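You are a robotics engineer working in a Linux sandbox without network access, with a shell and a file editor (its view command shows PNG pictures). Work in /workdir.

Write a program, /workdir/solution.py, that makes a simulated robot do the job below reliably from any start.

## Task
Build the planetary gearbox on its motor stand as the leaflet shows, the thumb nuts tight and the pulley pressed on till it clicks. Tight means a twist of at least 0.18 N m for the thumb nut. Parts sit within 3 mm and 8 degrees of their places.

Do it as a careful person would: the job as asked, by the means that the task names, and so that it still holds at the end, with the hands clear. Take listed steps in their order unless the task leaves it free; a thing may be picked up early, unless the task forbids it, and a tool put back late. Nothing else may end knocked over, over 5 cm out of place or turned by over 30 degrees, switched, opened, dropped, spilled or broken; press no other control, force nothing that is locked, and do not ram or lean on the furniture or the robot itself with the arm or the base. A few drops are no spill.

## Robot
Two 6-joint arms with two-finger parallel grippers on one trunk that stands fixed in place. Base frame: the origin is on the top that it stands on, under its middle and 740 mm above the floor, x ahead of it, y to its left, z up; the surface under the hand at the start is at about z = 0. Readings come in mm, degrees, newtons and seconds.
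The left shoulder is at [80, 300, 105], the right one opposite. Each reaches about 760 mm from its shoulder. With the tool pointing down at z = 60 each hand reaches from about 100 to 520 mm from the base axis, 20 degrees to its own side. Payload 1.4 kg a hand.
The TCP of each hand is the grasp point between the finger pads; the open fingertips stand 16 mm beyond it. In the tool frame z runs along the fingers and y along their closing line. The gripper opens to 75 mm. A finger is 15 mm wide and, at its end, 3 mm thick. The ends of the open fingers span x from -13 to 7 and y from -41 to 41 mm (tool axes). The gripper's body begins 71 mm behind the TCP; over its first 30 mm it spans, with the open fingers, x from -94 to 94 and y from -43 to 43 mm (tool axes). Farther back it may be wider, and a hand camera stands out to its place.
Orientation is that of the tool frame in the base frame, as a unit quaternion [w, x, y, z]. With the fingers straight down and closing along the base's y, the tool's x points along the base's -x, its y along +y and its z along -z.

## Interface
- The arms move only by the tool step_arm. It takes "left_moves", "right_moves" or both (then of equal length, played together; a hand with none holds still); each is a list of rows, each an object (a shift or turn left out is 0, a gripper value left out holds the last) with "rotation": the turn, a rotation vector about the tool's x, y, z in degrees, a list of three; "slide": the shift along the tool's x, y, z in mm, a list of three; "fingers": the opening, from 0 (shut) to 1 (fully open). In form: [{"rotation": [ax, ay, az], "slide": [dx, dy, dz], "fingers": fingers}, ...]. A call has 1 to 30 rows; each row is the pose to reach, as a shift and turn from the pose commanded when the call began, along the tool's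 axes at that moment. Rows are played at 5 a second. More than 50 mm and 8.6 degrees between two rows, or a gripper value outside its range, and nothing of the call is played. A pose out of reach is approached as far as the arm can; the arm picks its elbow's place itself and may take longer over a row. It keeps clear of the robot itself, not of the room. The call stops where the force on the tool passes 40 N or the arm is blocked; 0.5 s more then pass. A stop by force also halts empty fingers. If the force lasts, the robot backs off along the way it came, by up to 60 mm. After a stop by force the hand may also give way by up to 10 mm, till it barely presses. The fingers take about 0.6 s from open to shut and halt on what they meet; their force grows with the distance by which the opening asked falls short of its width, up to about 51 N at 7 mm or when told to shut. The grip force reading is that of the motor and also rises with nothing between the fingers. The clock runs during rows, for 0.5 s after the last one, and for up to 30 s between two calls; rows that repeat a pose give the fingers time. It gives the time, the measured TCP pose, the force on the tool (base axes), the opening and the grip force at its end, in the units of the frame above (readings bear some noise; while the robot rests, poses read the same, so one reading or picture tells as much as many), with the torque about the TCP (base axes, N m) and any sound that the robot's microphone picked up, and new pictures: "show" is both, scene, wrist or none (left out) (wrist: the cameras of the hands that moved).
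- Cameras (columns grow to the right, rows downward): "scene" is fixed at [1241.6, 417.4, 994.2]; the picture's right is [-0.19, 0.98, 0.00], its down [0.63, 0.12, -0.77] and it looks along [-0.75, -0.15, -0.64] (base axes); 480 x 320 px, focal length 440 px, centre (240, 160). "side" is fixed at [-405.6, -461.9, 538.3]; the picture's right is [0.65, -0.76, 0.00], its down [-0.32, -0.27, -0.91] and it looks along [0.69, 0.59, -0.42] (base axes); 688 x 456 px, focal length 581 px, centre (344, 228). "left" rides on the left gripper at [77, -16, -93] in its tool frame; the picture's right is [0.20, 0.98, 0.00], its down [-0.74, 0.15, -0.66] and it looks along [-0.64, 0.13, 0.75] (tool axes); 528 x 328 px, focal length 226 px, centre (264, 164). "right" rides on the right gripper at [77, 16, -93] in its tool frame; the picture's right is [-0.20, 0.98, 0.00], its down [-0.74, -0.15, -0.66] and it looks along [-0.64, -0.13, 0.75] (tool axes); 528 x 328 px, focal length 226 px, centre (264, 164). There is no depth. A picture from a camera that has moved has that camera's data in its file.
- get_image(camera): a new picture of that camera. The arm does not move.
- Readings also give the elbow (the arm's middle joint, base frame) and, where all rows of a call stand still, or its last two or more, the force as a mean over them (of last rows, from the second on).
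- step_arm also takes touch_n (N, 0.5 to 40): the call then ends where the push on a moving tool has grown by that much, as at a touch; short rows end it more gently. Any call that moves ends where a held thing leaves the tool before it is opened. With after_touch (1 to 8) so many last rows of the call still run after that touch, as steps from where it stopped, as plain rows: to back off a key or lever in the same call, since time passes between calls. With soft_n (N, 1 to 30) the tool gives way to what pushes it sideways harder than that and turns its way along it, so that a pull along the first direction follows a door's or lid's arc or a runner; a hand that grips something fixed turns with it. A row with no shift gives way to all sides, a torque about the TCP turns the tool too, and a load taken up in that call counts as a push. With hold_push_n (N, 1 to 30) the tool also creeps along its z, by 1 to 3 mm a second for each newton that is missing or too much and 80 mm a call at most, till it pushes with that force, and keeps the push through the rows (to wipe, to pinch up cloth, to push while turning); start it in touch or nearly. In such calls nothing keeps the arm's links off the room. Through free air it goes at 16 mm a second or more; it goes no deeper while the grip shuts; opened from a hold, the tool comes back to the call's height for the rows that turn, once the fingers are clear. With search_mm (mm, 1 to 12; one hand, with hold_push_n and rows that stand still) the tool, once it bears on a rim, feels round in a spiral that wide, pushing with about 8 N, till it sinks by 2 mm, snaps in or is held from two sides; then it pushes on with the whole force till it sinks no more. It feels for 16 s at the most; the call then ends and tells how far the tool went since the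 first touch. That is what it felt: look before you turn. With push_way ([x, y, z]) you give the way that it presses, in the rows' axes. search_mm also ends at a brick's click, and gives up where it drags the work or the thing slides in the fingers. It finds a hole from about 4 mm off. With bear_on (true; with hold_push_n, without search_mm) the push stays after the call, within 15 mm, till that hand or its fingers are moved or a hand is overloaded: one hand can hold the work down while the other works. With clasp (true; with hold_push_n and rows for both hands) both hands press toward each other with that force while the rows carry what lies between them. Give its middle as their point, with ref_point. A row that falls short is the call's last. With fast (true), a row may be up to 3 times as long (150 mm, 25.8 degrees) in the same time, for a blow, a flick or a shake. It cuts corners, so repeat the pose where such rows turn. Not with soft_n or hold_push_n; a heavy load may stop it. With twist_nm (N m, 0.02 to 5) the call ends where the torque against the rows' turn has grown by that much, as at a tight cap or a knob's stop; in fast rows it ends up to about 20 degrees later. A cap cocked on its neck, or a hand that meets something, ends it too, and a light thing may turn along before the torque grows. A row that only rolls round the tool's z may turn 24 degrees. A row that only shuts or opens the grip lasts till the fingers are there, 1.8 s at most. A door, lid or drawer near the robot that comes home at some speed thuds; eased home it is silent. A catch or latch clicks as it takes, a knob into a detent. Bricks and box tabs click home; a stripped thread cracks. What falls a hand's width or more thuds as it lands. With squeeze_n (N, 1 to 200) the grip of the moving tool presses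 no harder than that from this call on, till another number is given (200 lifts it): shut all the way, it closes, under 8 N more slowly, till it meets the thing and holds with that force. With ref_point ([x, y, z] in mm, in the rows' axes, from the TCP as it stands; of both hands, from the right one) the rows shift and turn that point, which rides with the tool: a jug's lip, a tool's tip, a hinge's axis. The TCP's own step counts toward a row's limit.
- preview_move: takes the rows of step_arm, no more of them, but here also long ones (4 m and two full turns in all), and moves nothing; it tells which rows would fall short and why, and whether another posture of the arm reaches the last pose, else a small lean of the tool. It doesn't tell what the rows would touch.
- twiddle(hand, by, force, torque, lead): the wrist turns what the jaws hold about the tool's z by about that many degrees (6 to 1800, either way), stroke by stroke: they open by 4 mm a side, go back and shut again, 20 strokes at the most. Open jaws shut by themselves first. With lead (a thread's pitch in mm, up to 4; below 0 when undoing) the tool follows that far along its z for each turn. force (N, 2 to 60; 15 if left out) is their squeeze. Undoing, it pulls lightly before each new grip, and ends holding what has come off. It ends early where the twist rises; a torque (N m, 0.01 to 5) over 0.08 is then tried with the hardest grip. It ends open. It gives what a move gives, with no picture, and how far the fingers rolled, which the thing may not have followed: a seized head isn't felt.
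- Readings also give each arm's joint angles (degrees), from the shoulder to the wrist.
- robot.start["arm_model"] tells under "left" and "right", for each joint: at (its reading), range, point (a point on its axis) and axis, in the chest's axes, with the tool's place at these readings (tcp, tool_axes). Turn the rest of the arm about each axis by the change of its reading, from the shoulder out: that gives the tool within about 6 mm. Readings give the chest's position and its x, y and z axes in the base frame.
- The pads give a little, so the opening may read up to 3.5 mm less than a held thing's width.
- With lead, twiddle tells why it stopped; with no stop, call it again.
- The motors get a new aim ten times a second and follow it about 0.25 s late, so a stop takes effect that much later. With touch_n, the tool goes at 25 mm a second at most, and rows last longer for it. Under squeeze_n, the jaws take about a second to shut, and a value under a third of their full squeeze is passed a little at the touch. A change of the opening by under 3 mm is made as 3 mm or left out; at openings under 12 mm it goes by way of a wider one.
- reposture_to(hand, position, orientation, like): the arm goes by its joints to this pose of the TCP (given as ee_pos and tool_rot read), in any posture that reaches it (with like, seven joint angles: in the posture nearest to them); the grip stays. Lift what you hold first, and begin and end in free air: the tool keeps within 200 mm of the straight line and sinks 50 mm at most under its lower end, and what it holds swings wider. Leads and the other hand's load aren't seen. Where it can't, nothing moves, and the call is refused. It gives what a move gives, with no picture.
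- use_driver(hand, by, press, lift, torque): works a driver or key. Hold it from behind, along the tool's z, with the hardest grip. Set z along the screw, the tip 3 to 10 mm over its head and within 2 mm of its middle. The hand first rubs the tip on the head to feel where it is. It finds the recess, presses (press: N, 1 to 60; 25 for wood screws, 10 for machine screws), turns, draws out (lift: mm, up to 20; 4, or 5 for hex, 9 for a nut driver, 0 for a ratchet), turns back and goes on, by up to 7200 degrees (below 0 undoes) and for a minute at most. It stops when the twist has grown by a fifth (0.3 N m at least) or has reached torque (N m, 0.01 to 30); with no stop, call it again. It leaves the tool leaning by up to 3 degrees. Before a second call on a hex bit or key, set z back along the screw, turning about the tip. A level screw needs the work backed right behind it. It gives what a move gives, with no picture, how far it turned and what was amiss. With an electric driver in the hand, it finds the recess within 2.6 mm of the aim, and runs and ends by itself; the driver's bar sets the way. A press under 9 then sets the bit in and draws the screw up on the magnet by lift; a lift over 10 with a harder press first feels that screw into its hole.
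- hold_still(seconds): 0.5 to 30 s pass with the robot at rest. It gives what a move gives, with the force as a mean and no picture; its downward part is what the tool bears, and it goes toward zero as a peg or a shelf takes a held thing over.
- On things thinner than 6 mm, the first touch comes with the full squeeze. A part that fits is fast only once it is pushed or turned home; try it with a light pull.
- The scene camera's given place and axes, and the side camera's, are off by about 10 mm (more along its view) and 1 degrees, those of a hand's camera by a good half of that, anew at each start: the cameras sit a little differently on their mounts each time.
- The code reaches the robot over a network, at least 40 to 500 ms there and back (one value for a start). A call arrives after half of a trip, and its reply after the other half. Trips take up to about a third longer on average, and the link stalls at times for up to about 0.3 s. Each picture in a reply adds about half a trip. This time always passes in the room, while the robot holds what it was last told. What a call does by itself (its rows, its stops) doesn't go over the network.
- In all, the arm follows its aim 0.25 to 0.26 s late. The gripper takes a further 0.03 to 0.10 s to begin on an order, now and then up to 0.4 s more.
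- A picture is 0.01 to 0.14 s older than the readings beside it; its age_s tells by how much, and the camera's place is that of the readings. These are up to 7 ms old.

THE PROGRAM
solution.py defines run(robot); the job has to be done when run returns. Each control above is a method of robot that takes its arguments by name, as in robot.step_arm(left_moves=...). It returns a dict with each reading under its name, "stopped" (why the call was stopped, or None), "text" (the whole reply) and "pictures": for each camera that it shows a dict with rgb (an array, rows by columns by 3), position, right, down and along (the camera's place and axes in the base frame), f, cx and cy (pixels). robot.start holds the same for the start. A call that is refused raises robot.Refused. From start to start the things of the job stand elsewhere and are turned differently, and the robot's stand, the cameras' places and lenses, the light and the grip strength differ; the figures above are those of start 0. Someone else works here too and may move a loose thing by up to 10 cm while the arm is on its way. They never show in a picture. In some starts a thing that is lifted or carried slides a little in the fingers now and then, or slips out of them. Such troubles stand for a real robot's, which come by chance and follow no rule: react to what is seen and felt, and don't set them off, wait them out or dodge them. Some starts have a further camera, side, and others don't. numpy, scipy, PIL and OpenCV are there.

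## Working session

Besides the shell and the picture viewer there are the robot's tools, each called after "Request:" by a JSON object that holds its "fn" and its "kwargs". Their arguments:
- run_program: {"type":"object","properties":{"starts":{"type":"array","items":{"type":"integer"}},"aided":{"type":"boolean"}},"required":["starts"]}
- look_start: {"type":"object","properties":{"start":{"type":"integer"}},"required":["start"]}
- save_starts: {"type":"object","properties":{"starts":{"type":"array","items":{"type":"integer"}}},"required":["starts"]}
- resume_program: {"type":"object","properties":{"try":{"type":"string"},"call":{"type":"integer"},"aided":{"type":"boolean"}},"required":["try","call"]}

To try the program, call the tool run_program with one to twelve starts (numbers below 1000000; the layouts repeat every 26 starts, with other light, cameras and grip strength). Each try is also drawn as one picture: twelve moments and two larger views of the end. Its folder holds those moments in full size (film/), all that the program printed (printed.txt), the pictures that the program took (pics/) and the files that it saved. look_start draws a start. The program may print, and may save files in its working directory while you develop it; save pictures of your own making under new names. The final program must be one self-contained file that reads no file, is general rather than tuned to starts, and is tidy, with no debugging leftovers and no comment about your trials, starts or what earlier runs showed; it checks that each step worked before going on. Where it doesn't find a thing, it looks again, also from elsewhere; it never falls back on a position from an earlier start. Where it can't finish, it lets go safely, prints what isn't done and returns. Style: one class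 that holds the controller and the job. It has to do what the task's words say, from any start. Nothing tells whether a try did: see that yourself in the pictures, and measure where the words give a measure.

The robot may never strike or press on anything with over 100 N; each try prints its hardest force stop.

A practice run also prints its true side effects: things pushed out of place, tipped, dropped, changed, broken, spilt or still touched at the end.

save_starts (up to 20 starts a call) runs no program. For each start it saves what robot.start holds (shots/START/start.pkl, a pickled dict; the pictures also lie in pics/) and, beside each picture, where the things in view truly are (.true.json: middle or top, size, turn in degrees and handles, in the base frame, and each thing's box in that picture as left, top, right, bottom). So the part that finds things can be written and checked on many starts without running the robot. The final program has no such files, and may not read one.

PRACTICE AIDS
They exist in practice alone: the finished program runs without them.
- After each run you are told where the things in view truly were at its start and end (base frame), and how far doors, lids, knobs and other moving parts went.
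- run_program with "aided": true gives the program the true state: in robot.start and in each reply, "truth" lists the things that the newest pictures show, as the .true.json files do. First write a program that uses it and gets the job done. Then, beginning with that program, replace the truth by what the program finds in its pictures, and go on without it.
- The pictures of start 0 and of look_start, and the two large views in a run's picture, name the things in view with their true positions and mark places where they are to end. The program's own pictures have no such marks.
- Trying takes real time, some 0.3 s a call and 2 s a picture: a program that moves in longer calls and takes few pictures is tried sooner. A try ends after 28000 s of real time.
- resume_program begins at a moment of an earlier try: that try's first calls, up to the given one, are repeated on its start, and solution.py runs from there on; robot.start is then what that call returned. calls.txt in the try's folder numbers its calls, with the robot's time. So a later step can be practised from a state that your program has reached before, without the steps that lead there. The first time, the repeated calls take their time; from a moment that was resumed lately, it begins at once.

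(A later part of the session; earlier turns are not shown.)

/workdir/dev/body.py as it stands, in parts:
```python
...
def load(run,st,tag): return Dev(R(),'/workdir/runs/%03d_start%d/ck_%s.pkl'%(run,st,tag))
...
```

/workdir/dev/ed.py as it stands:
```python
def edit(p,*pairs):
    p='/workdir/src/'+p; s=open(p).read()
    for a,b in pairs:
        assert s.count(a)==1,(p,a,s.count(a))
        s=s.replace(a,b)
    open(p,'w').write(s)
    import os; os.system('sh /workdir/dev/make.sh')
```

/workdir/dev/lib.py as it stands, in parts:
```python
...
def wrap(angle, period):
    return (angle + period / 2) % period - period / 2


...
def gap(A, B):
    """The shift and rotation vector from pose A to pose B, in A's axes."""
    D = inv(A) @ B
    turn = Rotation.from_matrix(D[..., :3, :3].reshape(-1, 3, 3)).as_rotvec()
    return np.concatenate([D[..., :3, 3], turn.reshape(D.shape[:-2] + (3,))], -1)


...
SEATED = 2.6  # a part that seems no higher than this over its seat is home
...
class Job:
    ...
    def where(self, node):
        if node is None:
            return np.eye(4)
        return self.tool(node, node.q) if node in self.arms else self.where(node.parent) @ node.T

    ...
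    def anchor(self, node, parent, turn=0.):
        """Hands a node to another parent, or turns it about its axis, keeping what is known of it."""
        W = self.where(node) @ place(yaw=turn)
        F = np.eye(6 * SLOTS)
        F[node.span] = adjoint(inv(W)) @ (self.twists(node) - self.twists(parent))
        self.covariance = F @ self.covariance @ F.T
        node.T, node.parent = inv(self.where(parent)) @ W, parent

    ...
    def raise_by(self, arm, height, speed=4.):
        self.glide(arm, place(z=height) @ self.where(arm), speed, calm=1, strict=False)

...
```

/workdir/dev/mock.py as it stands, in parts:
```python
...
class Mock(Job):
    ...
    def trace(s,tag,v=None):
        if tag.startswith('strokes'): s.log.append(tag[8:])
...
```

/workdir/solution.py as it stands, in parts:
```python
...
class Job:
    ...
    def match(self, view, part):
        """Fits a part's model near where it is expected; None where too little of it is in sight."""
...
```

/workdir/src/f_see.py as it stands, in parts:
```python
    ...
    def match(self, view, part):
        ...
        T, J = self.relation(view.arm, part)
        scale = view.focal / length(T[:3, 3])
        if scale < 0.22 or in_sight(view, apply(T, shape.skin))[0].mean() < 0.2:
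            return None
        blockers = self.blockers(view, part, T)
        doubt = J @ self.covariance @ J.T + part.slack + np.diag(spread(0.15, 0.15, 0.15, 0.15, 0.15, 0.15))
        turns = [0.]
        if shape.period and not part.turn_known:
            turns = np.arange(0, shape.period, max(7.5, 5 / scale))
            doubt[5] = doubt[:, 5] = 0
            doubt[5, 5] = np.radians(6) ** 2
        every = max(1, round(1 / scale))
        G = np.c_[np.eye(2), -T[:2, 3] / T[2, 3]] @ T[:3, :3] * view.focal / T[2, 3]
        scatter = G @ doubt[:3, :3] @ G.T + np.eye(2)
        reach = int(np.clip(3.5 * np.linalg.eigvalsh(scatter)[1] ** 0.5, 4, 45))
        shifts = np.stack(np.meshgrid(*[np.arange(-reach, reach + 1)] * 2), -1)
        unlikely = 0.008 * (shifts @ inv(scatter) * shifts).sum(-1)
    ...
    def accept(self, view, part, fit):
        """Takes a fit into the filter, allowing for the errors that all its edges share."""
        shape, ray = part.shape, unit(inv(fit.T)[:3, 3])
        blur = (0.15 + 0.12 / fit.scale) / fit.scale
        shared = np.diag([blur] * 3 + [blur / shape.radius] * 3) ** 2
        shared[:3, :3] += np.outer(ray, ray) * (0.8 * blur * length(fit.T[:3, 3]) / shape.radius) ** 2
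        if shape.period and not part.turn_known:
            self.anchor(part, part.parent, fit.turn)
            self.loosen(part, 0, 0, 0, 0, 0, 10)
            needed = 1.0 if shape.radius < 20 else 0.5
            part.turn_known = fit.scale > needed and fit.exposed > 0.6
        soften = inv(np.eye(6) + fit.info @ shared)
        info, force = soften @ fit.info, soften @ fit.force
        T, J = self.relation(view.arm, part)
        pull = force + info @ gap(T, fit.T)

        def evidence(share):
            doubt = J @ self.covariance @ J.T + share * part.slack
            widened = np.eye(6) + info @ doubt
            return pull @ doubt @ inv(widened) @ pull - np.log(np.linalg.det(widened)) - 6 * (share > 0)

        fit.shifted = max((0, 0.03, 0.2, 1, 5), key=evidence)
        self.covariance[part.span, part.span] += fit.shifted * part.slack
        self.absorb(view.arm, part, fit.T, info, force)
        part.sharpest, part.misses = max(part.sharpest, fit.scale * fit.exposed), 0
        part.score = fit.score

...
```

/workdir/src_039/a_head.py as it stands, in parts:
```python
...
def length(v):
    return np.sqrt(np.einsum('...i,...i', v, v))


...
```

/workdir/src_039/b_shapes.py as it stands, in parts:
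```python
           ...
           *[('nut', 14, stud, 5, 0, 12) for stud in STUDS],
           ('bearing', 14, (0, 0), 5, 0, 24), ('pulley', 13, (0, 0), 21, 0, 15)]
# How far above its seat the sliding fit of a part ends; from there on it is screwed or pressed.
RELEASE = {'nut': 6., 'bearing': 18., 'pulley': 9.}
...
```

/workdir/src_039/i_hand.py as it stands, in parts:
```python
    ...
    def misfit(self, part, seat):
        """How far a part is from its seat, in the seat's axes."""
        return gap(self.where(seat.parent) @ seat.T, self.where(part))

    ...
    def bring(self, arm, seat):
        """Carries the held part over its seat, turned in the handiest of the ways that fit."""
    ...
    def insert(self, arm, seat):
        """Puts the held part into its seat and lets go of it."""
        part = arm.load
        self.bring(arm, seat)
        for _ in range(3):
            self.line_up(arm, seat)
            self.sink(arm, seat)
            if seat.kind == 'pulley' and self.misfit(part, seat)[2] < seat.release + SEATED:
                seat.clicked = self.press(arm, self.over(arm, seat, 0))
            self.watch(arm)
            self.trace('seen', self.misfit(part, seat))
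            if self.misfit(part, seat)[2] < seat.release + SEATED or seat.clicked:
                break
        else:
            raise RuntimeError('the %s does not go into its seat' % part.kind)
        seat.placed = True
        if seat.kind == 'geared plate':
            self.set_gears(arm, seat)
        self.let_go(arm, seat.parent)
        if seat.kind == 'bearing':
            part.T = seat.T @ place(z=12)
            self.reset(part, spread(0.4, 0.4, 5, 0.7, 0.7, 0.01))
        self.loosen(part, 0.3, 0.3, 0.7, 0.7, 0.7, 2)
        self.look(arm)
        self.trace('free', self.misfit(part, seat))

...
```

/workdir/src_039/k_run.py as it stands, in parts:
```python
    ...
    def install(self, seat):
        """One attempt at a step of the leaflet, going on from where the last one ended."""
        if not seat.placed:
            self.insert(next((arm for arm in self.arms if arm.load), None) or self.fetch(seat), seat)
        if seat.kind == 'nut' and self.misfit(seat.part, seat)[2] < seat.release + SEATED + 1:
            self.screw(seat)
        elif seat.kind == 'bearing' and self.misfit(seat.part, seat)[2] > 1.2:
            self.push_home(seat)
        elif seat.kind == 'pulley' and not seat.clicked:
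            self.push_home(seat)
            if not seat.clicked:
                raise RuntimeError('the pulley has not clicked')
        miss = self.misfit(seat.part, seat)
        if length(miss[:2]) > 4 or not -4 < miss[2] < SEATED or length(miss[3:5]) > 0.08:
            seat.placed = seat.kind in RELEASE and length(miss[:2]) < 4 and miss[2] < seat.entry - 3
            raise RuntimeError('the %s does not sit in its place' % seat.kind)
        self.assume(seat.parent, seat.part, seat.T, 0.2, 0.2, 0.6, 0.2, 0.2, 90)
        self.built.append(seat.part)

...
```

View /tmp/s.png

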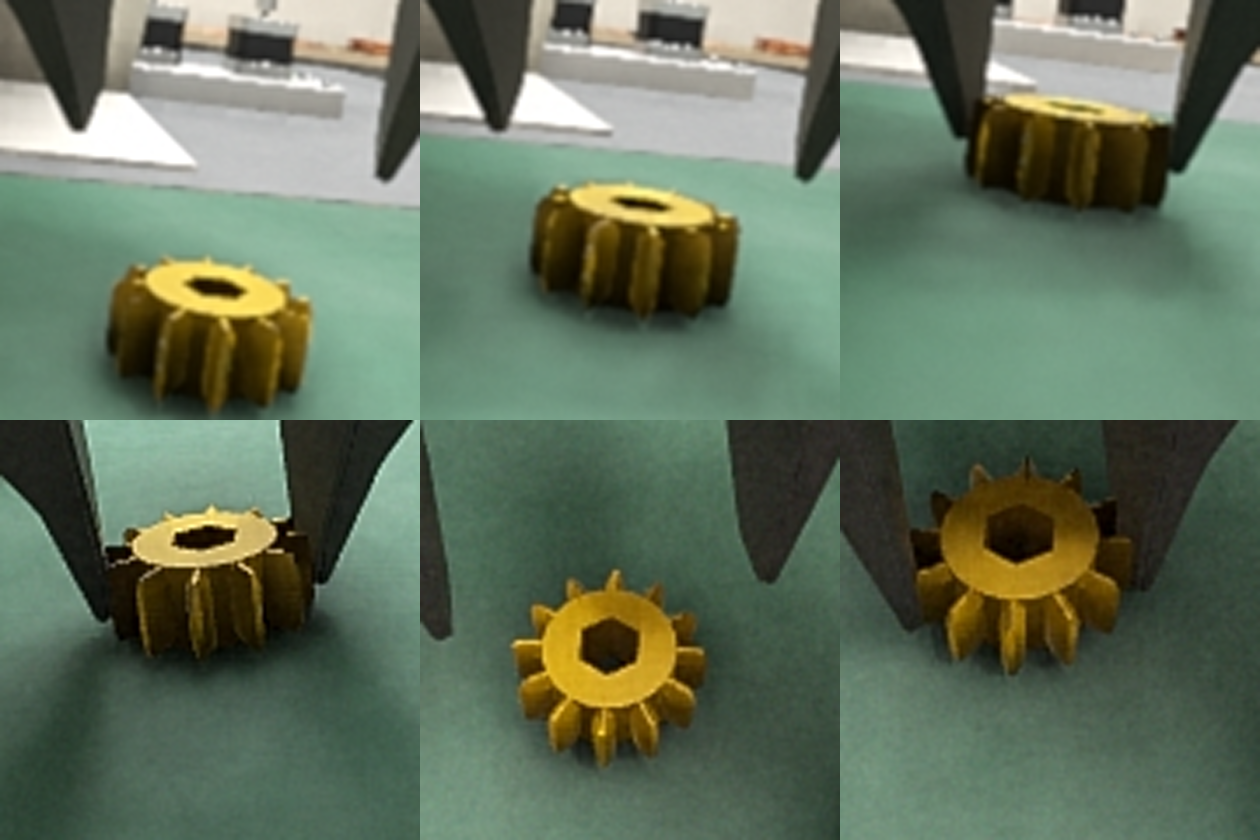

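```bash
cd /workdir && python3 - <<'E'
import sys; sys.path.insert(0,'/workdir/dev')
from ed import edit
edit('f_see.py',("turns = np.arange(0, shape.period, max(7.5, 5 / scale))","turns = wrap(np.arange(0, shape.period, max(7.5, 5 / scale)), shape.period)"),
 ("needed = 1.0 if shape.radius < 20 else 0.5","needed = 1.25 if shape.radius < 20 else 0.5"))
edit('i_hand.py',('''            if self.misfit(part, seat)[2] < seat.release + SEATED or seat.clicked:
                break
        else:
''','''            if self.misfit(part, seat)[2] < seat.release + SEATED or seat.clicked:
                break
            if seat.kind == 'sun' and self.misfit(part, seat)[2] > seat.entry - 5:
                self.anchor(part, arm, 30)  # its hexagonal bore may lie a tooth farther round than it seemed
                self.raise_by(arm, 10)
                self.bring(arm, seat)
        else:
'''))
E
python3 dev/nuts.py 039 | cut -c1-250 | head -60; grep -h -E "DRAGGED|MISTAKEN|^Step|^Squar|^Giving|^Find" runs/039_start{30,34,40,55,48,42,31,35,50,44}/printed.txt | cut -c1-200 | sort | uniq -c
```

```text
-- start30
left tilt 10 span 220: 39 39 39 40 40 40 40 40 40 40 40 T[0.00 0.07 0.21 0.41] 253.0,210.0 40.0
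left tilt 0 span 240: 40 40 40 40 40 40 40 40 40 41 T[0.00 0.12 0.09 0.14 0.24 0.34] 252.0,211.0 41.0
left tilt 0 span 240: 41 41 41 41 41 41 41 41 41 40 T[0.00 -0.02 0.07 0.16 0.22 0.26 0.28] 252.0,210.0 40.0
-- start31
left tilt 10 span 180: -93 -93 -93 -93 -93 -93 -93 -93 -93 -93 -93 -93 -93 T[0.00 0.17 0.19 0.22 0.24 0.32] 351.0,148.0 -93.0
left tilt 10 span 220: -93 -92 -93 -92 -92 -92 -93 -93 -93 -93 -93 T[0.00 0.12 0.22 0.07 0.32 0.41] 351.0,151.0 -94.0
left tilt 10 span 220: -94 -95 -95 -95 -96 -96 -96 -96 -96 -97 -97 T[0.00 0.14 0.26 0.33] 348.0,152.0 -97.0
-- start34
left tilt 10 span 220: -20 -19 -19 -19 -19 -19 -18 -18 -18 -18 -18 T[0.00 0.13 0.14 0.07 0.31 0.25] 225.0,-9.0 -20.0
left tilt 10 span 215: -19 -20 -20 -20 -20 -21 -21 -21 -21 -21 -21 T[0.00 0.06 0.20 0.27 0.30] 224.0,-8.0 -21.0
right tilt 10 span 210: -21 -21 -21 -21 -22 -22 -22 -23 -23 -23 -24 -24 T[0.00 0.12 0.21 0.18 0.27 0.39] 222.0,-10.0 -24.0
-- start35
left tilt 10 span 200: 179 179 179 179 179 179 179 179 179 179 179 179 T[0.00 0.12 0.18 0.36] 350.0,188.0 177.0
left tilt 10 span 190: 176 176 175 175 175 174 174 174 174 174 173 173 173 T[0.00 0.08 0.24 0.23 0.27] 346.0,186.0 173.0
left tilt 10 span 145: 173 173 173 173 173 173 173 173 173 173 173 173 173 173 173 173 173 T[0.00 0.26 0.21 0.30] 348.0,187.0 172.0
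-- start37

-- start40
left tilt 10 span 220: 167 166 166 166 166 166 165 165 165 165 164 T[0.00 0.22 0.27] 392.0,226.0 164.0
left tilt 10 span 170: 164 164 164 164 164 164 164 164 164 164 164 164 164 164 T[0.00 0.30 0.37] 392.0,226.0 164.0
left tilt 10 span 220: 164 164 164 165 165 165 166 166 166 166 166 T[0.00 0.13 0.13 0.29 0.32] 390.0,228.0 165.0
-- start42
left tilt 20 span 100: 160 160 160 160 160 160 160 160 160 160 160 160 160 160 160 160 160 160 160 160 160 160 160 159 T[0.00 0.07 0.10 0.24 0.39] 432.0,133.0 159.0
left tilt 10 span 165: 160 160 160 160 160 160 160 160 160 160 160 160 160 160 159 T[0.00 0.13 0.18 0.17 0.23 0.28] 431.0,135.0 159.0
left tilt 10 span 155: 160 160 160 160 160 160 160 160 160 160 160 160 160 160 160 T[0.00 0.07 0.20 0.22 0.16 0.15 0.41] 430.0,133.0 160.0
-- start44
left tilt 10 span 220: -90 -90 -89 -89 -89 -89 -89 -89 -89 -89 -89 T[0.00 0.07 0.13 0.19 0.11 0.22 0.41] 390.0,113.0 -89.0
left tilt 10 span 220: -89 -89 -89 -89 -90 -90 -90 -90 -91 -91 -91 T[0.00 0.05 0.14 0.17 0.21 0.28] 388.0,113.0 -91.0
left tilt 20 span 145: -92 -92 -92 -92 -92 -92 -92 -92 -92 -92 -92 -92 -92 -92 -92 -92 -92 T[0.00 -0.08 -0.02 0.01 0.16 0.32 0.29] 389.0,113.0 -92.0
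-- start48
left tilt 10 span 195: 93 93 93 93 93 93 93 93 93 93 93 93 T[0.00 0.09 0.17 0.25 0.26] 323.0,209.0 93.0
left tilt 0 span 235: 93 93 93 93 93 93 93 93 93 93 93 T[0.00 0.02 0.09 0.06 0.16 0.30 0.24] 322.0,209.0 93.0
left tilt 10 span 205: 93 93 93 92 92 92 92 92 92 92 92 91 T[0.00 0.14 0.21 0.17 0.28 0.29] 321.0,207.0 91.0
-- start49

-- start50
left tilt 10 span 165: -89 -89 -88 -88 -88 -88 -88 -88 -88 -88 -88 -88 -88 -88 -89 T[0.00 0.16 0.17 0.29 0.24] 407.0,88.0 -94.0
left tilt 10 span 170: -95 -95 -95 -95 -95 -95 -96 -96 -96 -97 -97 -97 -97 -98 T[0.00 0.14 0.26 0.36] 403.0,88.0 -98.0
left tilt 20 span 100: -98 -98 -98 -98 -98 -98 -98 -98 -98 -98 -98 -98 -98 -98 -98 -98 -98 -98 -98 -98 -98 -98 -99 -99 T[0.00 0.02 0.00 0.12 0.17 0.29 0.29] 418.0,98.0 -115.0
-- start55
right tilt 10 span 220: -38 -38 -38 -38 -38 -38 -38 -38 -38 -38 -38 T[0.00 -0.13 0.11 0.18 0.22 0.24 0.28] 203.0,-173.0 -38.0
right tilt 0 span 240: -37 -37 -37 -37 -37 -37 -37 -37 -37 -37 T[0.00 -0.09 0.11 0.19 0.14 0.21 0.28 0.27] 201.0,-174.0 -40.0
right tilt 10 span 160: -41 -42 -42 -43 -43 -45 -46 -47 -48 -49 -50 -51 -52 -54 -54 T[0.00 0.18 0.23 0.29] 190.0,-181.0 -54.0
      1     #516 DRAGGED 0.38 0.75 [ 0. -0.  0.  0. -0. -0.] 
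      1     #749 DRAGGED 0.13 0.61 [  0.   0.   0.   0.  -0. -16.] 
      1 Step 1 (carrier): the carrier is not where it was seen.
      2 Step 11 (planet): the planet was out of reach.
      1 Step 12 (ring): the arm was stopped: stopped in row 4 (left hand): the held thing left the tool; the commanded pose is now the measured one.
      1 Step 12 (ring): the arm was stopped: stopped in row 5 (left hand): the held thing left the tool; the commanded pose is now the measured one.
      1 Step 14 (cover): the fingers did not take the cover as planned.
      1 Step 2 (sun): the sun is not where it was seen.
```

```bash
cd /workdir && grep -l "out of reach" runs/039_start*/printed.txt; grep -l "left the tool" runs/039_start*/printed.txt;  grep -l "did not take" runs/039_start*/printed.txt; for f in $(grep -l -E "left the tool|out of reach|did not take" runs/039_start*/printed.txt); do echo "=== $f"; grep -v "head pan" $f | grep -v "TRUE stand" | grep -B7 -A6 -E "^Step" | cut -c1-210; done
```

```text
runs/039_start34/printed.txt
runs/039_start30/printed.txt
runs/039_start50/printed.txt
runs/039_start44/printed.txt
=== runs/039_start30/printed.txt
    #393 sink -3.0 [-0.68  0.01 -0.51 -0.17  0.21 -0.03] 
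    #394 seen [-0.1  -0.22 -0.25 -0.07  0.32  1.49] true [0.4  0.12 0.7  1.21]
    #398 free [-0.04 -0.09 -0.13  0.29  0.01  1.42] true [0.4  0.12 0.7  1.21]
== 11 call 398 t=845 real 1376 cpu 99
  grasp ring left at [166. 401.] cost 2.5 tilt 10 direct True q [-45. -15. 134.  58.  79. -68.]
    width 8.8 inhand [-0.47 -0.66  0.27 -0.12  0.15  0.6 ]
== fail1 call 408 t=868 real 1396 cpu 104
Step 12 (ring): the arm was stopped: stopped in row 5 (left hand): the held thing left the tool; the commanded pose is now the measured one.
  grasp ring left at [252. 439.] cost 1.9 tilt 10 direct True q [-47.  -5. 125.  49.  88.  -7.]
    width 8.8 inhand [-0.88 -0.17  0.26  0.05 -0.16  0.23]
    #427 line up [ 0.58  1.03 43.39  0.45  0.26  0.28] true [ 0.73  1.17 42.5   0.  ]
    #429 line up [-1.05  0.62 43.06  0.1   0.56  0.07] true [-0.21  0.83 42.5   0.  ]
    #431 line up [ 0.53 -0.33 45.39  0.11 -0.2   0.13] true [ 1.07  0.23 44.5   0.  ]
    #432 sink 36.5 [-0.67 -0.45 35.97 -0.2   0.2  -0.24] 
=== runs/039_start34/printed.txt
    #327 sink 4.7 [ 1.46 -0.66  5.12 -0.15 -0.03  0.13] 
    #328 sink -2.9 [-0.44 -1.69 -1.14  0.02 -0.11  0.12] 
    #329 sink -3.0 [ 0.8  -1.27 -1.05 -0.34 -0.13  0.16] 
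    #330 seen [ 0.1  -1.33 -0.72 -0.47 -0.04 -0.04] true [-0.   -0.24  0.7  -1.33]
    #334 free [-0.29 -0.9  -0.1  -0.74  0.4  -0.43] true [-0.   -0.24  0.7  -1.33]
== 10 call 334 t=833 real 1182 cpu 110
== fail1 call 337 t=843 real 1188 cpu 111
Step 11 (planet): the planet was out of reach.
== fail2 call 342 t=850 real 1195 cpu 114
Step 11 (planet): the planet was out of reach.
   look 113 BAD ['nut 0.05 c1.00 s0 e1.0 x0.9']
  grasp planet right at [ -31. -294.] cost 27.9 tilt 36 direct False q [152.   5. 137.  74.  80.   8.]
    width 32.8 inhand [ 0.19 -0.08  0.   -0.02 -0.14 -0.18]
  grasp planet right at [-160. -109.] cost 0.5 tilt 0 direct True q [145.   2. 121.  57.  87. -96.]
    width 32.8 inhand [-0.91  0.18  0.18  0.02  0.1  -0.05]
    #376 line up [ 0.45 -1.   20.93  0.01 -0.23  0.04] true [ 0.09 -0.84 21.7   0.17]
=== runs/039_start44/printed.txt
    #425 free [ 0.65 -0.29 -0.06  0.14  0.08  0.18] true [ 0.55  0.03  0.2  -0.  ]
== 13 call 425 t=1055 real 1891 cpu 104
    #432 settle [-0.69 -1.17  0.56  0.12  0.14 -0.01] 
  grasp cover left at [504. -46.] cost 9.7 tilt 28 direct True q [ 26.  69.  27.  73.  61. 100.]
    #434 down [ 2.14  0.21 -1.2   0.13  0.15 -0.08] 
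    #435 down [-0.88 -0.13  0.78 -0.03 -0.1   0.03] 
== fail1 call 436 t=1084 real 1918 cpu 106
Step 14 (cover): the fingers did not take the cover as planned.
  grasp cover right at [501. -61.] cost 10.0 tilt 30 direct True q [28. 35. 81. 32. 89. -1.]
    width 39.6 inhand [ 0.71 -0.75 -0.28 -0.09 -0.21  0.09]
   look 144 BAD ['planet 0.24 c1.00 s0 e0.3 x1.4']
   look 145 BAD ['planet 0.30 c1.00 s1 e0.4 x1.5', 'nut 0.07 c0.00 s0 e0.6 x1.0']
    #455 line up [ 0.54  0.84 16.53 -0.1   0.21 -0.02] true [ 0.75  0.37 16.   -0.  ]
   look 146 BAD ['planet 0.27 c1.00 s6 e0.4 x1.5']
=== runs/039_start50/printed.txt
   look 105 BAD ['stand 0.62 c0.54 s1 e0.2 x1.0', 'planet 0.25 c1.00 s0 e0.4 x1.3']
    #317 free [ 1.07 -0.28  0.13 -0.11 -0.67 -0.32] true [-0.17  0.95  0.7  -0.39]
== 11 call 317 t=744 real 1369 cpu 80
  grasp ring left at [475. 251.] cost 3.2 tilt 20 direct True q [  5.  19.  99.  47. 106.  44.]
    width 9.4 inhand [-0.78 -0.22  0.07 -0.12  0.25  0.13]
   #327 t=769 step_arm {'stopped': 'stopped in row 4 (left hand): the held thing left the tool; the commanded pose is now the measured one', 'stopped in row 4 (left hand)': 'the held thing left the tool; the co
== fail1 call 327 t=769 real 1390 cpu 85
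Step 12 (ring): the arm was stopped: stopped in row 4 (left hand): the held thing left the tool; the commanded pose is now the measured one.
  grasp ring left at [460. 259.] cost 3.1 tilt 20 direct True q [  4.  16. 103.  46. 106.  41.]
    width 9.4 inhand [-0.14 -0.17 -0.34  0.04  0.03  0.01]
    #348 line up [-0.93  0.76 42.79  0.24  0.32  0.15] true [-0.07  0.93 42.5   0.  ]
    #350 line up [-1.25 -0.35 43.61 -0.17  0.11 -0.08] true [-0.46 -0.43 43.5   0.  ]
    #352 line up [ 1.39 -0.03 43.57  0.04  0.1   0.26] true [ 2.65  0.15 43.5   0.  ]
    #354 line up [-0.65  0.36 45.8   0.08  0.16  0.11] true [ 0.41  0.05 45.5   0.  ]
```

```bash
cd /workdir && for s in 50 42 55; do echo "== $s"; grep -v "head pan" runs/039_start$s/printed.txt | sed -n '/^== 17/,$p' | cut -c1-200 | grep -v "TRUE stand"; done
```

```text
== 50
== 17 call 750 t=1584 real 6229 cpu 174
   look 276 BAD ['planet 0.26 c1.00 s0 e0.2 x1.3']
   look 277 BAD ['planet 0.27 c1.00 s0 e0.3 x1.4']
    #757 down [-1.   -0.81  0.31  0.05 -0.47  0.21] 
    #769 settle [-0.63  0.74  1.61 -0.25 -0.28 -0.08] 
  grasp bearing left at [602.   2.] cost 12.7 tilt 38 direct True q [28. 60. 42. 40. 82. -9.]
    width 30.2 inhand [ 1.11 -0.75 -1.4  -0.09 -0.21  0.3 ]
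    #778 line up [-2.76 -0.1  26.09  0.04  0.23 -0.11] true [-2.94  0.22 26.    0.7 ]
    #780 line up [ 0.53  1.85 26.18  0.27 -0.09  0.24] true [ 0.25  1.89 26.    1.03]
    #782 line up [-0.62  0.21 27.07  0.1  -0.01  0.06] true [ 0.04 -0.1  27.    0.87]
    #783 sink 19.0 [ 2.96 -1.72 24.14 -0.76 -1.22 -0.05] 
    #784 wriggle [-1.58  0.98 20.54  0.31  0.47 -0.68] 
    #785 sink 15.0 [ 0.45 -0.31 14.73 -0.2  -0.1   0.11] 
    #786 seen [-0.19 -0.71 14.7  -0.18 -0.08  0.22] true [-0.06 -1.09 15.    1.01]
    #790 free [-0.19 -0.04  4.53 -2.14  0.63  0.01] true [ 0.04 -0.1   4.    0.76]
   look 290 BAD ['planet 0.29 c1.00 s0 e0.2 x1.4']
    #797 press [-1.1, 0.7, 18.0] [413.1  86.  136.1]  
    #798 press [2.1, 0.0, 24.4] [411.8  84.4 132.3]  
    #799 press [1.0, -0.9, 31.5] [411.8  84.7 127.7]  
    #800 press [1.2, -0.8, 33.4] [411.9  84.9 127.3]  
    #801 press [-0.7, 0.7, 35.8] [411.9  84.4 126.9]  
    #804 pushed [-0.12 -0.02 -0.38 -0.04 -0.1   0.  ] true [ 0.04 -0.1   0.    0.82]
== 18 call 804 t=1696 real 7217 cpu 183
  grasp pulley right at [ 372. -289.] cost 7.2 tilt 30 direct True q [  2.  -5. 133.  25.  91.   2.]
    width 38.9 inhand [ 0.38 -0.23  0.19 -0.09 -0.21  0.22]
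   look 296 BAD ['planet 0.21 c1.00 s0 e0.2 x1.5']
    #819 line up [-1.61 -0.23 19.71  0.02  0.3  -3.67] 
    #821 line up [ 0.63  0.17 12.97  0.15  0.02 -0.26] 
    #822 sink 6.0 [ 1.56 -2.3   3.66 -0.45 -0.24 -0.11] 
    #824 press [-1.6, -1.5, 15.5] [409.3  72.3 129.7]  
   #825 t=1742 step_arm {'heard': 'snap'}
    #825 press [-3.2, -4.5, 19.7] [408.7  70.8 123.7]  
    #827 seen [ 2.49 -2.84 -2.48 -0.28  0.09 -0.39] 
    #831 free [ 2.32 -2.56 -2.75 -0.61 -1.13 -0.81] 
== 19 call 831 t=1750 real 7535 cpu 186
The gearbox is built.
END built 19 real 7778
== 42
== 17 call 847 t=1770 real 6361 cpu 184
  grasp bearing left at [347.  -6.] cost 1.5 tilt 20 direct True q [ 46.  26.  94.  42.  87. -14.]
    width 29.9 inhand [ 0.02  0.05  1.02  0.01 -0.15  0.02]
   look 305 BAD ['planet 0.25 c1.00 s0 e0.3 x1.4']
   look 306 BAD ['planet 0.26 c1.00 s0 e0.2 x1.5']
    #861 line up [-0.02  0.05 26.51  0.12  0.02 -0.01] true [ 0.05  0.42 27.   -0.64]
    #862 sink 18.5 [-0.02 -1.03 20.99 -0.21 -0.31  0.08] 
    #863 sink 15.0 [ 0.31 -1.66 20.93 -0.76 -0.61 -0.09] 
    #864 wriggle [-0.48 -0.85 20.85  0.04  0.17 -0.44] 
    #865 wriggle [-1.89  0.64 18.    0.26  0.46 -0.31] 
    #866 seen [-1.6   1.16 18.23  0.23  0.43 -0.23] true [-1.76  1.26 18.   -0.94]
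   look 308 BAD ['planet 0.18 c1.00 s1 e0.2 x1.4']
    #870 free [-0.42  0.   18.28 -0.23 -0.06 -0.09] true [-1.76  1.26 19.   -0.8 ]
   look 309 BAD ['planet 0.30 c1.00 s1 e0.2 x1.4']
    #876 press [0.4, 0.5, 22.5] [421.2 137.4 145.9]  
    #877 press [-1.4, -0.4, 27.6] [421.  138.9 141.5]  
   #878 t=1840 step_arm {'stopped': 'stopped in row 2 (left hand): the force on the tool passed its limit at 40 N (the readings are from after the stop); the commanded pose is now the measured one', '
    #878 press [-1.3, 1.2, 0.1] [425.9 135.8 135.3]  
   #879 t=1841 step_arm {'stops so far': '1, the hardest at 40 N'}
   #880 t=1843 step_arm {'stops so far': '1, the hardest at 40 N'}
    #881 pushed [-0.07 -0.02 -0.11 -0.16 -0.1   0.  ] true [ 0.05  0.42  0.   -0.69]
== 18 call 881 t=1843 real 7174 cpu 190
   #882 t=1848 step_arm {'stops so far': '1, the hardest at 40 N'}
   #883 t=1850 step_arm {'stops so far': '1, the hardest at 40 N'}
   #885 t=1853 step_arm {'stops so far': '1, the hardest at 40 N'}
   #887 t=1858 step_arm {'stops so far': '1, the hardest at 40 N'}
    #888 settle [ 8.84 -2.93  5.2   0.66  1.45 -0.34] 
   #889 t=1862 step_arm {'stops so far': '1, the hardest at 40 N'}
    #890 settle [ 4.98 -1.44  2.34  0.13  0.8   0.04] 
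   #891 t=1868 step_arm {'stops so far': '1, the hardest at 40 N'}
    #892 settle [-0.88 -0.62 -0.99  0.27  0.17 -0.39] 
  grasp pulley left at [ 424. -153.] cost 8.1 tilt 30 direct True q [50. 59. 37. 55. 88. -5.]
   #893 t=1872 step_arm {'stops so far': '1, the hardest at 40 N'}
   #894 t=1874 step_arm {'stops so far': '1, the hardest at 40 N'}
   #896 t=1877 step_arm {'stops so far': '1, the hardest at 40 N'}
    width 38.1 inhand [ 1.14 -1.68 -0.08 -0.22  0.04 -0.25]
   #897 t=1881 step_arm {'stops so far': '1, the hardest at 40 N'}
   #898 t=1882 step_arm {'stops so far': '1, the hardest at 40 N'}
   #900 t=1888 step_arm {'stops so far': '1, the hardest at 40 N'}
    #901 line up [-0.26 -0.31 15.    0.33  0.36  0.02] 
   #902 t=1892 step_arm {'stops so far': '1, the hardest at 40 N'}
    #902 sink 7.0 [ 0.73 -0.1   7.8  -0.37 -0.11 -0.03] 
   #903 t=1894 step_arm {'stops so far': '1, the hardest at 40 N'}
    #903 sink 6.0 [ 0.3  -0.53  5.71 -0.09 -0.09 -0.22] 
   #904 t=1895 step_arm {'stops so far': '1, the hardest at 40 N'}
   #905 t=1897 step_arm {'stops so far': '1, the hardest at 40 N'}
    #905 press [3.2, -1.6, 19.3] [411.9 140.9 132.9]  
   #906 t=1898 step_arm {'heard': 'snap', 'stops so far': '1, the hardest at 40 N'}
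    #906 press [0.8, -0.8, 24.3] [411.6 142.6 126.9]  
   #907 t=1899 step_arm {'stops so far': '1, the hardest at 40 N'}
    #908 seen [ 0.37 -0.27 -0.99 -0.04 -0.11 -0.1 ] 
   #909 t=1901 step_arm {'stops so far': '1, the hardest at 40 N'}
   #910 t=1902 step_arm {'stops so far': '1, the hardest at 40 N'}
   #911 t=1905 step_arm {'stops so far': '1, the hardest at 40 N'}
    #912 free [ 0.53 -0.09 -0.98 -0.58 -0.32 -0.35] 
== 19 call 912 t=1905 real 7546 cpu 193
   #913 t=1909 step_arm {'stops so far': '1, the hardest at 40 N'}
   #914 t=1910 step_arm {'stops so far': '1, the hardest at 40 N'}
The gearbox is built.
END built 19 real 7806
== 55
== 17 call 691 t=1487 real 5733 cpu 198
   look 240 BAD ['planet 0.29 c1.00 s0 e0.3 x1.4', 'planet 0.20 c1.00 s0 e0.2 x1.3']
   look 241 BAD ['planet 0.20 c1.00 s0 e0.2 x1.4']
   look 242 BAD ['planet 0.23 c1.00 s0 e0.2 x1.3']
    #709 settle [-0.65 -1.56  0.27  0.12 -0.17  0.17] 
  grasp bearing right at [228. 203.] cost 5.1 tilt 20 direct True q [71. 53. 47. 60. 89.  1.]
    width 30.8 inhand [ 0.38  1.17  0.36  0.29  0.1  -0.42]
   look 248 BAD ['planet 0.29 c1.00 s0 e0.2 x1.5']
    #718 line up [ 0.72 -0.2  28.4   0.49  0.18 -0.18] true [ 0.91 -0.66 28.    0.53]
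    #720 line up [-0.31 -0.41 26.42 -0.33 -0.01 -0.08] true [ 0.91 -0.66 26.    0.62]
    #721 sink 18.4 [ 0.09  0.12 19.43  0.27 -0.15  0.07] 
    #722 sink 15.0 [ 0.96  1.   15.15 -0.08 -0.04 -0.08] 
    #723 seen [ 0.45  1.18 15.33 -0.02  0.   -0.05] true [ 0.96  0.76 15.    0.59]
   look 251 BAD ['planet 0.29 c1.00 s0 e0.2 x1.4']
    #727 free [-0.08 -0.26  5.53  2.34 -0.43 -0.12] true [0.23 0.07 4.   0.5 ]
   look 252 BAD ['planet 0.29 c1.00 s0 e0.2 x1.2']
   look 253 BAD ['planet 0.23 c1.00 s0 e0.2 x1.3']
    #734 press [1.2, 0.6, 17.7] [ 196.  -196.8  135.6]  
    #735 press [1.7, -0.3, 25.1] [ 195.6 -195.9  134.7]  
    #736 press [0.8, 0.7, 30.1] [ 195.5 -197.   132.5]  
    #737 press [0.0, -0.3, 31.6] [ 195.4 -196.6  132.4]  
    #738 press [0.4, -0.3, 35.8] [ 195.1 -196.2  132.2]  
    #741 pushed [ 0.08 -0.03  0.43  0.24  0.02  0.  ] true [0.23 0.07 0.   0.63]
== 18 call 741 t=1578 real 6183 cpu 206
  grasp pulley right at [133.  29.] cost 0.9 tilt 10 direct True q [ 77.  16. 104.  51.  92.  17.]
    width 37.9 inhand [-0.13 -0.47  0.84  0.01 -0.02 -0.07]
   look 258 BAD ['planet 0.29 c1.00 s0 e0.3 x1.2']
   look 259 BAD ['planet 0.25 c1.00 s0 e0.3 x1.3']
    #755 line up [-1.14 -0.34 16.06  1.99 -1.13 -0.16] 
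   look 260 BAD ['planet 0.29 c1.00 s0 e0.3 x1.3']
    #757 line up [ 0.13  0.67 18.73 -0.42  0.15 -0.05] 
    #758 sink 10.0 [ 0.18  0.83 10.67  0.25  0.13 -0.1 ] 
    #759 sink 6.0 [ 0.95  0.07  5.75  0.09  0.18 -0.1 ] 
    #761 press [0.3, -1.0, 15.4] [ 194.6 -198.1  137.3]  
   #762 t=1621 step_arm {'heard': 'snap'}
    #762 press [0.9, 0.8, 21.7] [ 194.8 -198.8  134.7]  
    #764 seen [ 0.31 -0.08 -1.16 -0.01  0.32  1.27] 
    #768 free [ 0.28  0.03 -1.02 -0.07  0.13  0.98] 
== 19 call 768 t=1628 real 6440 cpu 211
The gearbox is built.
END built 19 real 6721
```

```bash
cd /workdir && cat > /tmp/o.py <<'E'
import sys; sys.path.insert(0,'/workdir/dev')
from body import *
for run,sts in (39,(30,34,40,55,48,42,31,35,50,44)),:
  for st in sts:
    j=load(run,st,'19'); W=[j.where(p) for p in j.built]
    print(st,'out-cover',gap(W[14],W[13])[:3]-(0,0,-7.1),'pulley-cover',gap(W[14],W[19])[:3]-(0,0,13.9),'pulley-out',gap(W[13],W[19])[:3]-(0,0,21),'bear-cover',gap(W[14],W[18])[:3]-(0,0,5), 'cover-stand',gap(W[0],W[14])[:3]-(0,0,105))
    j=load(run,st,'18'); W=[j.where(p) for p in j.built]
    print('   before: out-cover',gap(W[14],W[13])[:3]-(0,0,-7.1))
E
python3 /tmp/o.py
```

```text
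30 out-cover [0.09 0.11 0.87] pulley-cover [-0.21  0.11 -0.07] pulley-out [-0.17  0.18 -0.94] bear-cover [-0.13  0.03 -0.33] cover-stand [-0.26 -0.11  0.04]
   before: out-cover [0.1  0.12 1.02]
34 out-cover [0.13 0.17 0.63] pulley-cover [ 0.29  0.1  -0.04] pulley-out [ 0.05 -0.17 -0.68] bear-cover [-0.14  0.04 -0.  ] cover-stand [ 0.27 -0.34 -0.15]
   before: out-cover [0.21 0.18 0.61]
40 out-cover [ 0.16 -0.08  0.94] pulley-cover [-0.02 -0.34  0.15] pulley-out [-0.24  0.07 -0.79] bear-cover [ 0.09 -0.15 -0.1 ] cover-stand [ 0.13  0.34 -0.27]
   before: out-cover [0.38 0.06 0.94]
55 out-cover [0.63 0.06 0.62] pulley-cover [ 0.68 -0.07  0.01] pulley-out [-0.05  0.08 -0.61] bear-cover [ 0.05 -0.1   0.23] cover-stand [-0.36  0.33 -0.06]
   before: out-cover [0.64 0.29 0.75]
48 out-cover [-0.29 -0.08  0.84] pulley-cover [-0.38  0.05  0.02] pulley-out [ 0.08 -0.15 -0.83] bear-cover [-0.12 -0.06 -0.16] cover-stand [ 0.15  0.1  -0.35]
   before: out-cover [-0.28 -0.09  0.85]
42 out-cover [ 0.19 -0.12  0.38] pulley-cover [ 0.15  0.13 -0.29] pulley-out [-0.18  0.1  -0.67] bear-cover [-0.03  0.   -0.02] cover-stand [-0.09 -0.27 -0.05]
   before: out-cover [ 0.1  -0.16  0.26]
31 out-cover [ 0.06 -0.05  0.65] pulley-cover [-0.2   0.11 -0.12] pulley-out [ 0.08  0.2  -0.77] bear-cover [-0.1  -0.09 -0.13] cover-stand [ 0.22 -0.23 -0.23]
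   before: out-cover [ 0.31 -0.05  0.9 ]
35 out-cover [-0.08  0.07  0.94] pulley-cover [ 0.05  0.06 -0.14] pulley-out [ 0.08  0.1  -1.09] bear-cover [0.09 0.04 0.01] cover-stand [ 0.34  0.23 -0.  ]
   before: out-cover [-0.08  0.07  0.95]
50 out-cover [0.23 3.28 1.73] pulley-cover [-0.14  2.12  0.79] pulley-out [ 0.67 -0.85 -0.93] bear-cover [ 0.05  0.21 -0.12] cover-stand [-0.21 -3.1  -0.65]
   before: out-cover [0.17 0.95 0.9 ]
44 out-cover [0.19 0.18 1.03] pulley-cover [0.27 0.26 0.28] pulley-out [ 0.07 -0.02 -0.75] bear-cover [ 0.09  0.12 -0.04] cover-stand [ 1.05 -0.25  0.15]
   before: out-cover [0.16 0.17 1.1 ]
```

```bash
cd /workdir && grep -H -E "left the tool|slipped out" runs/*/printed.txt | grep -E "^runs/0(2[0-9]|3[0-9])" | grep -v "^runs/037" | cut -c1-170 | head -30; echo; grep -c "grasp " runs/03[269]*/printed.txt | awk -F: '{s+=$2} END {print s" grasps"}'; sed -n 404,410p runs/039_start30/calls.txt; sed -n 322,329p runs/039_start50/calls.txt
```

```text
runs/036_start29/printed.txt:   #561 t=1195 step_arm {'stopped': 'stopped in row 12 (right hand): the held thing left the tool; the commanded pose is now the measured one
runs/036_start29/printed.txt:Step 16 (nut): the stroke round the nut was stopped: stopped in row 12 (right hand): the held thing left the tool; the commanded pose is now 
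runs/036_start29/printed.txt:   #571 t=1218 step_arm {'stopped': 'stopped in row 13 (right hand): the held thing left the tool; the commanded pose is now the measured one
runs/036_start29/printed.txt:Step 16 (nut): the stroke round the nut was stopped: stopped in row 13 (right hand): the held thing left the tool; the commanded pose is now 
runs/036_start45/printed.txt:   #395 t=836 step_arm {'stopped': 'stopped in row 8 (left hand): the held thing left the tool; the commanded pose is now the measured one', 
runs/036_start45/printed.txt:Step 13 (output plate): the arm was stopped: stopped in row 8 (left hand): the held thing left the tool; the commanded pose is now the measur
runs/036_start47/printed.txt:   #692 t=1498 step_arm {'stopped': 'stopped in row 8 (left hand): the held thing left the tool; the commanded pose is now the measured one',
runs/036_start47/printed.txt:Step 17 (nut): the stroke round the nut was stopped: stopped in row 8 (left hand): the held thing left the tool; the commanded pose is now th
runs/039_start30/printed.txt:   #408 t=868 step_arm {'stopped': 'stopped in row 5 (left hand): the held thing left the tool; the commanded pose is now the measured one', 
runs/039_start30/printed.txt:Step 12 (ring): the arm was stopped: stopped in row 5 (left hand): the held thing left the tool; the commanded pose is now the measured one.
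runs/039_start50/printed.txt:   #327 t=769 step_arm {'stopped': 'stopped in row 4 (left hand): the held thing left the tool; the commanded pose is now the measured one', 
runs/039_start50/printed.txt:Step 12 (ring): the arm was stopped: stopped in row 4 (left hand): the held thing left the tool; the commanded pose is now the measured one.

592 grasps
404 861.6 s step_arm
405 862.5 s step_arm
406 862.6 s get_image
407 864.8 s step_arm
408 868.1 s step_arm
409 869.1 s step_arm
410 870.3 s step_arm
322 757.0 s get_image
323 761.2 s step_arm
324 762.3 s step_arm
325 762.6 s get_image
326 765.0 s step_arm
327 768.6 s step_arm
328 769.7 s step_arm
329 771.1 s step_arm
```

```bash
cd /workdir && python3 - <<'E'
import sys; sys.path.insert(0,'/workdir/dev')
from ed import edit
edit('b_shapes.py' if "('pulley', 13" in open('src/b_shapes.py').read() else 'a_head.py',("('pulley', 13, (0, 0), 21, 0, 15)","('pulley', 14, (0, 0), 14, 0, 15)"))
edit('k_run.py',("seat.placed = seat.kind in RELEASE and length(miss[:2]) < 4 and miss[2] < seat.entry - 3",
 "seat.placed = seat.clicked or (seat.kind in RELEASE and length(miss[:2]) < 4 and miss[2] < seat.entry - 3)"))
E
cat > dev/final.py <<'E'
"""final.py [out]: the sources without their trace lines"""
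import sys,glob,re
src=''.join(open(f).read() for f in sorted(glob.glob('/workdir/src/[a-z]_*.py')))
src=''.join(l for l in src.splitlines(True) if not re.match(r'\s*(if [^:]*: )?self\.trace\(',l))
assert 'self.trace(' not in src
open(sys.argv[1] if len(sys.argv)>1 else '/workdir/solution.py','w').write(src)
E
python3 dev/final.py /tmp/final.py && python3 -m py_compile /tmp/final.py && wc /tmp/final.py && (python3 -m pyflakes /tmp/final.py 2>&1 | head); awk 'length>120' /tmp/final.py | wc -l; cat dev/mock.py | head -80
```

```text
  2005  12972 107222 /tmp/final.py
python3.13: No module named pyflakes
11
import sys; sys.path.insert(0,'/workdir/dev')
from devjob import *
import glob
from scipy.spatial import ConvexHull
def layout(st):
    seen=[]
    for f in glob.glob('/workdir/shots/%d/pics/*.true.json'%st):
        for t in json.load(open(f))['things']:
            if t['name']!='leaflet' and not any(t['name']==u['name'] and t['centre']==u['centre'] for u in seen): seen.append(t)
    return truth_parts(seen)
class Robot:
    class Refused(Exception): pass
    def __init__(s,st):
        s.start=pickle.load(open('/workdir/shots/%d/start.pkl'%st,'rb')); s.r={k:v for k,v in s.start.items() if k not in('pictures','arm_model')}; s.t=0; s.n=0
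    def step_arm(s,**k):
        j=s.j; r=dict(s.r); s.n+=1
        for a in j.arms:
            rows=k.get(a.side+'_moves')
            if not rows: continue
            assert len(rows)<=30; s.t+=0.2*len(rows)+0.9
            T0=a.command; prev=T0; q=a.q
            for row in rows:
                T=T0@pose(np.r_[row['slide'],np.radians(row['rotation'])]); g=gap(prev,T); prev=T; m=3 if k.get('fast') else 1
                assert length(g[:3])<=50*m and np.degrees(length(g[3:]))<=8.6*m
                q=solve_joints(a,T,q,a.low-12,a.high+5,rounds=2)[0]
            if s.stuck: T=a.read; q=a.q
            x,y,z,w=Rotation.from_matrix(T[:3,:3]).as_quat(); r[a.side+'_ee_pos']=T[:3,3]; r[a.side+'_tool_rot']=[w,x,y,z]
            r[a.side+'_joint angles']=np.r_[q[:2],0,q[2:]]; r[a.side+'_moment']=[0,0,0.6]
            if 'fingers' in rows[-1]: r[a.side+'_width']=max(rows[-1]['fingers']*75,s.grip if rows[-1]['fingers']==0 else 0)
        r['stopped']=None; r['heard']='snap' if s.stuck else None; s.r=r; return r
    grip=0; stuck=False
class Mock(Job):
    def look(s,arm,view=None): return list(s.parts)
    def trace(s,tag,v=None):
        if tag.startswith('strokes'): s.log.append(tag[8:])
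    def grasp(s,plan):
        s.robot.grip=plan.hold.width-1; s.log.append('%s:%s%d%s%s'%(plan.part.kind[:4],plan.arm.side[0],plan.hold.tilt[np.argmin(length(gap(plan.T,plan.hold.T)))],'' if plan.direct else '*','(%.0f)'%plan.cost if plan.cost>12 else '')); Job.grasp(s,plan)
    def press(s,arm,goal):
        s.glide(arm,goal); s.robot.stuck=True
        try: return Job.press(s,arm,goal)
        finally: s.robot.stuck=False; arm.command=arm.read
    def tighten(s,plan):
        p=s.pushing; s.pushing=lambda a,f:(np.zeros(6),1)
        try: return Job.tighten(s,plan)
        finally: del s.pushing
    def look_elsewhere(s,*a,**k): return False
    def sink(s,arm,seat):
        Job.sink(s,arm,seat); s.glide(arm,s.over(arm,seat,seat.release),free=False)
    def push_home(s,seat):
        Job.push_home(s,seat)
def make(st,seed=0):
    rb=Robot(st); j=Mock(rb); rb.j=j; j.log=[]; L=layout(st); rng=np.random.default_rng(seed+st)
    for n,T,_ in L:
        p=j.add_part(n,T,None,(.1,.1,.05,.05,.05,.1))
        if n=='stand': j.stand=p
    pts=np.array([T[:2,3] for _,T,_ in L]+[a.foot[:2,3] for a in j.arms]); H=ConvexHull(pts).equations
    d=(GRID[...,:2]@H[:,:2].T+H[:,2]).max(-1); j.off_mat=d-110; j.mat=j.off_mat<0; j.sharpness[:]=1
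    for kind,shape in j.shapes.items():
        while len(j.loose(kind))<shape.count:
            c=GRID[d<10]; c=c[rng.integers(len(c))]
            if all(length(c-p.T[:3,3])>p.shape.radius+shape.radius+35 for p in j.parts) and length(c)>100 and 110<min(length(c-a.foot[:3,3]) for a in j.arms)<620: j.add_part(kind,place(*c),None,(.1,.1,.05,.05,.05,.1))
    for a in j.arms: j.play(a,j.steps_between(a,a.q,np.r_[a.q[0],DRAWN_IN],20,5),14)
    j.built=[j.stand]; return j
if __name__=='__main__':
    for st in map(int,sys.argv[1:]):
        t0=time.time(); j=make(st)
        try:
            while len(j.built)<=19 and j.next_step(): pass
            j.withdraw()
        except Exception as e: traceback.print_exc(file=sys.stdout,limit=-2) if not isinstance(e,RuntimeError) else print('FAILED',e)
        print('== layout',st,'built',len(j.built)-1,'sim %.0f calls %d cpu %.0f'%(j.robot.t,j.robot.n,time.time()-t0),' '.join(j.log),flush=True)
```

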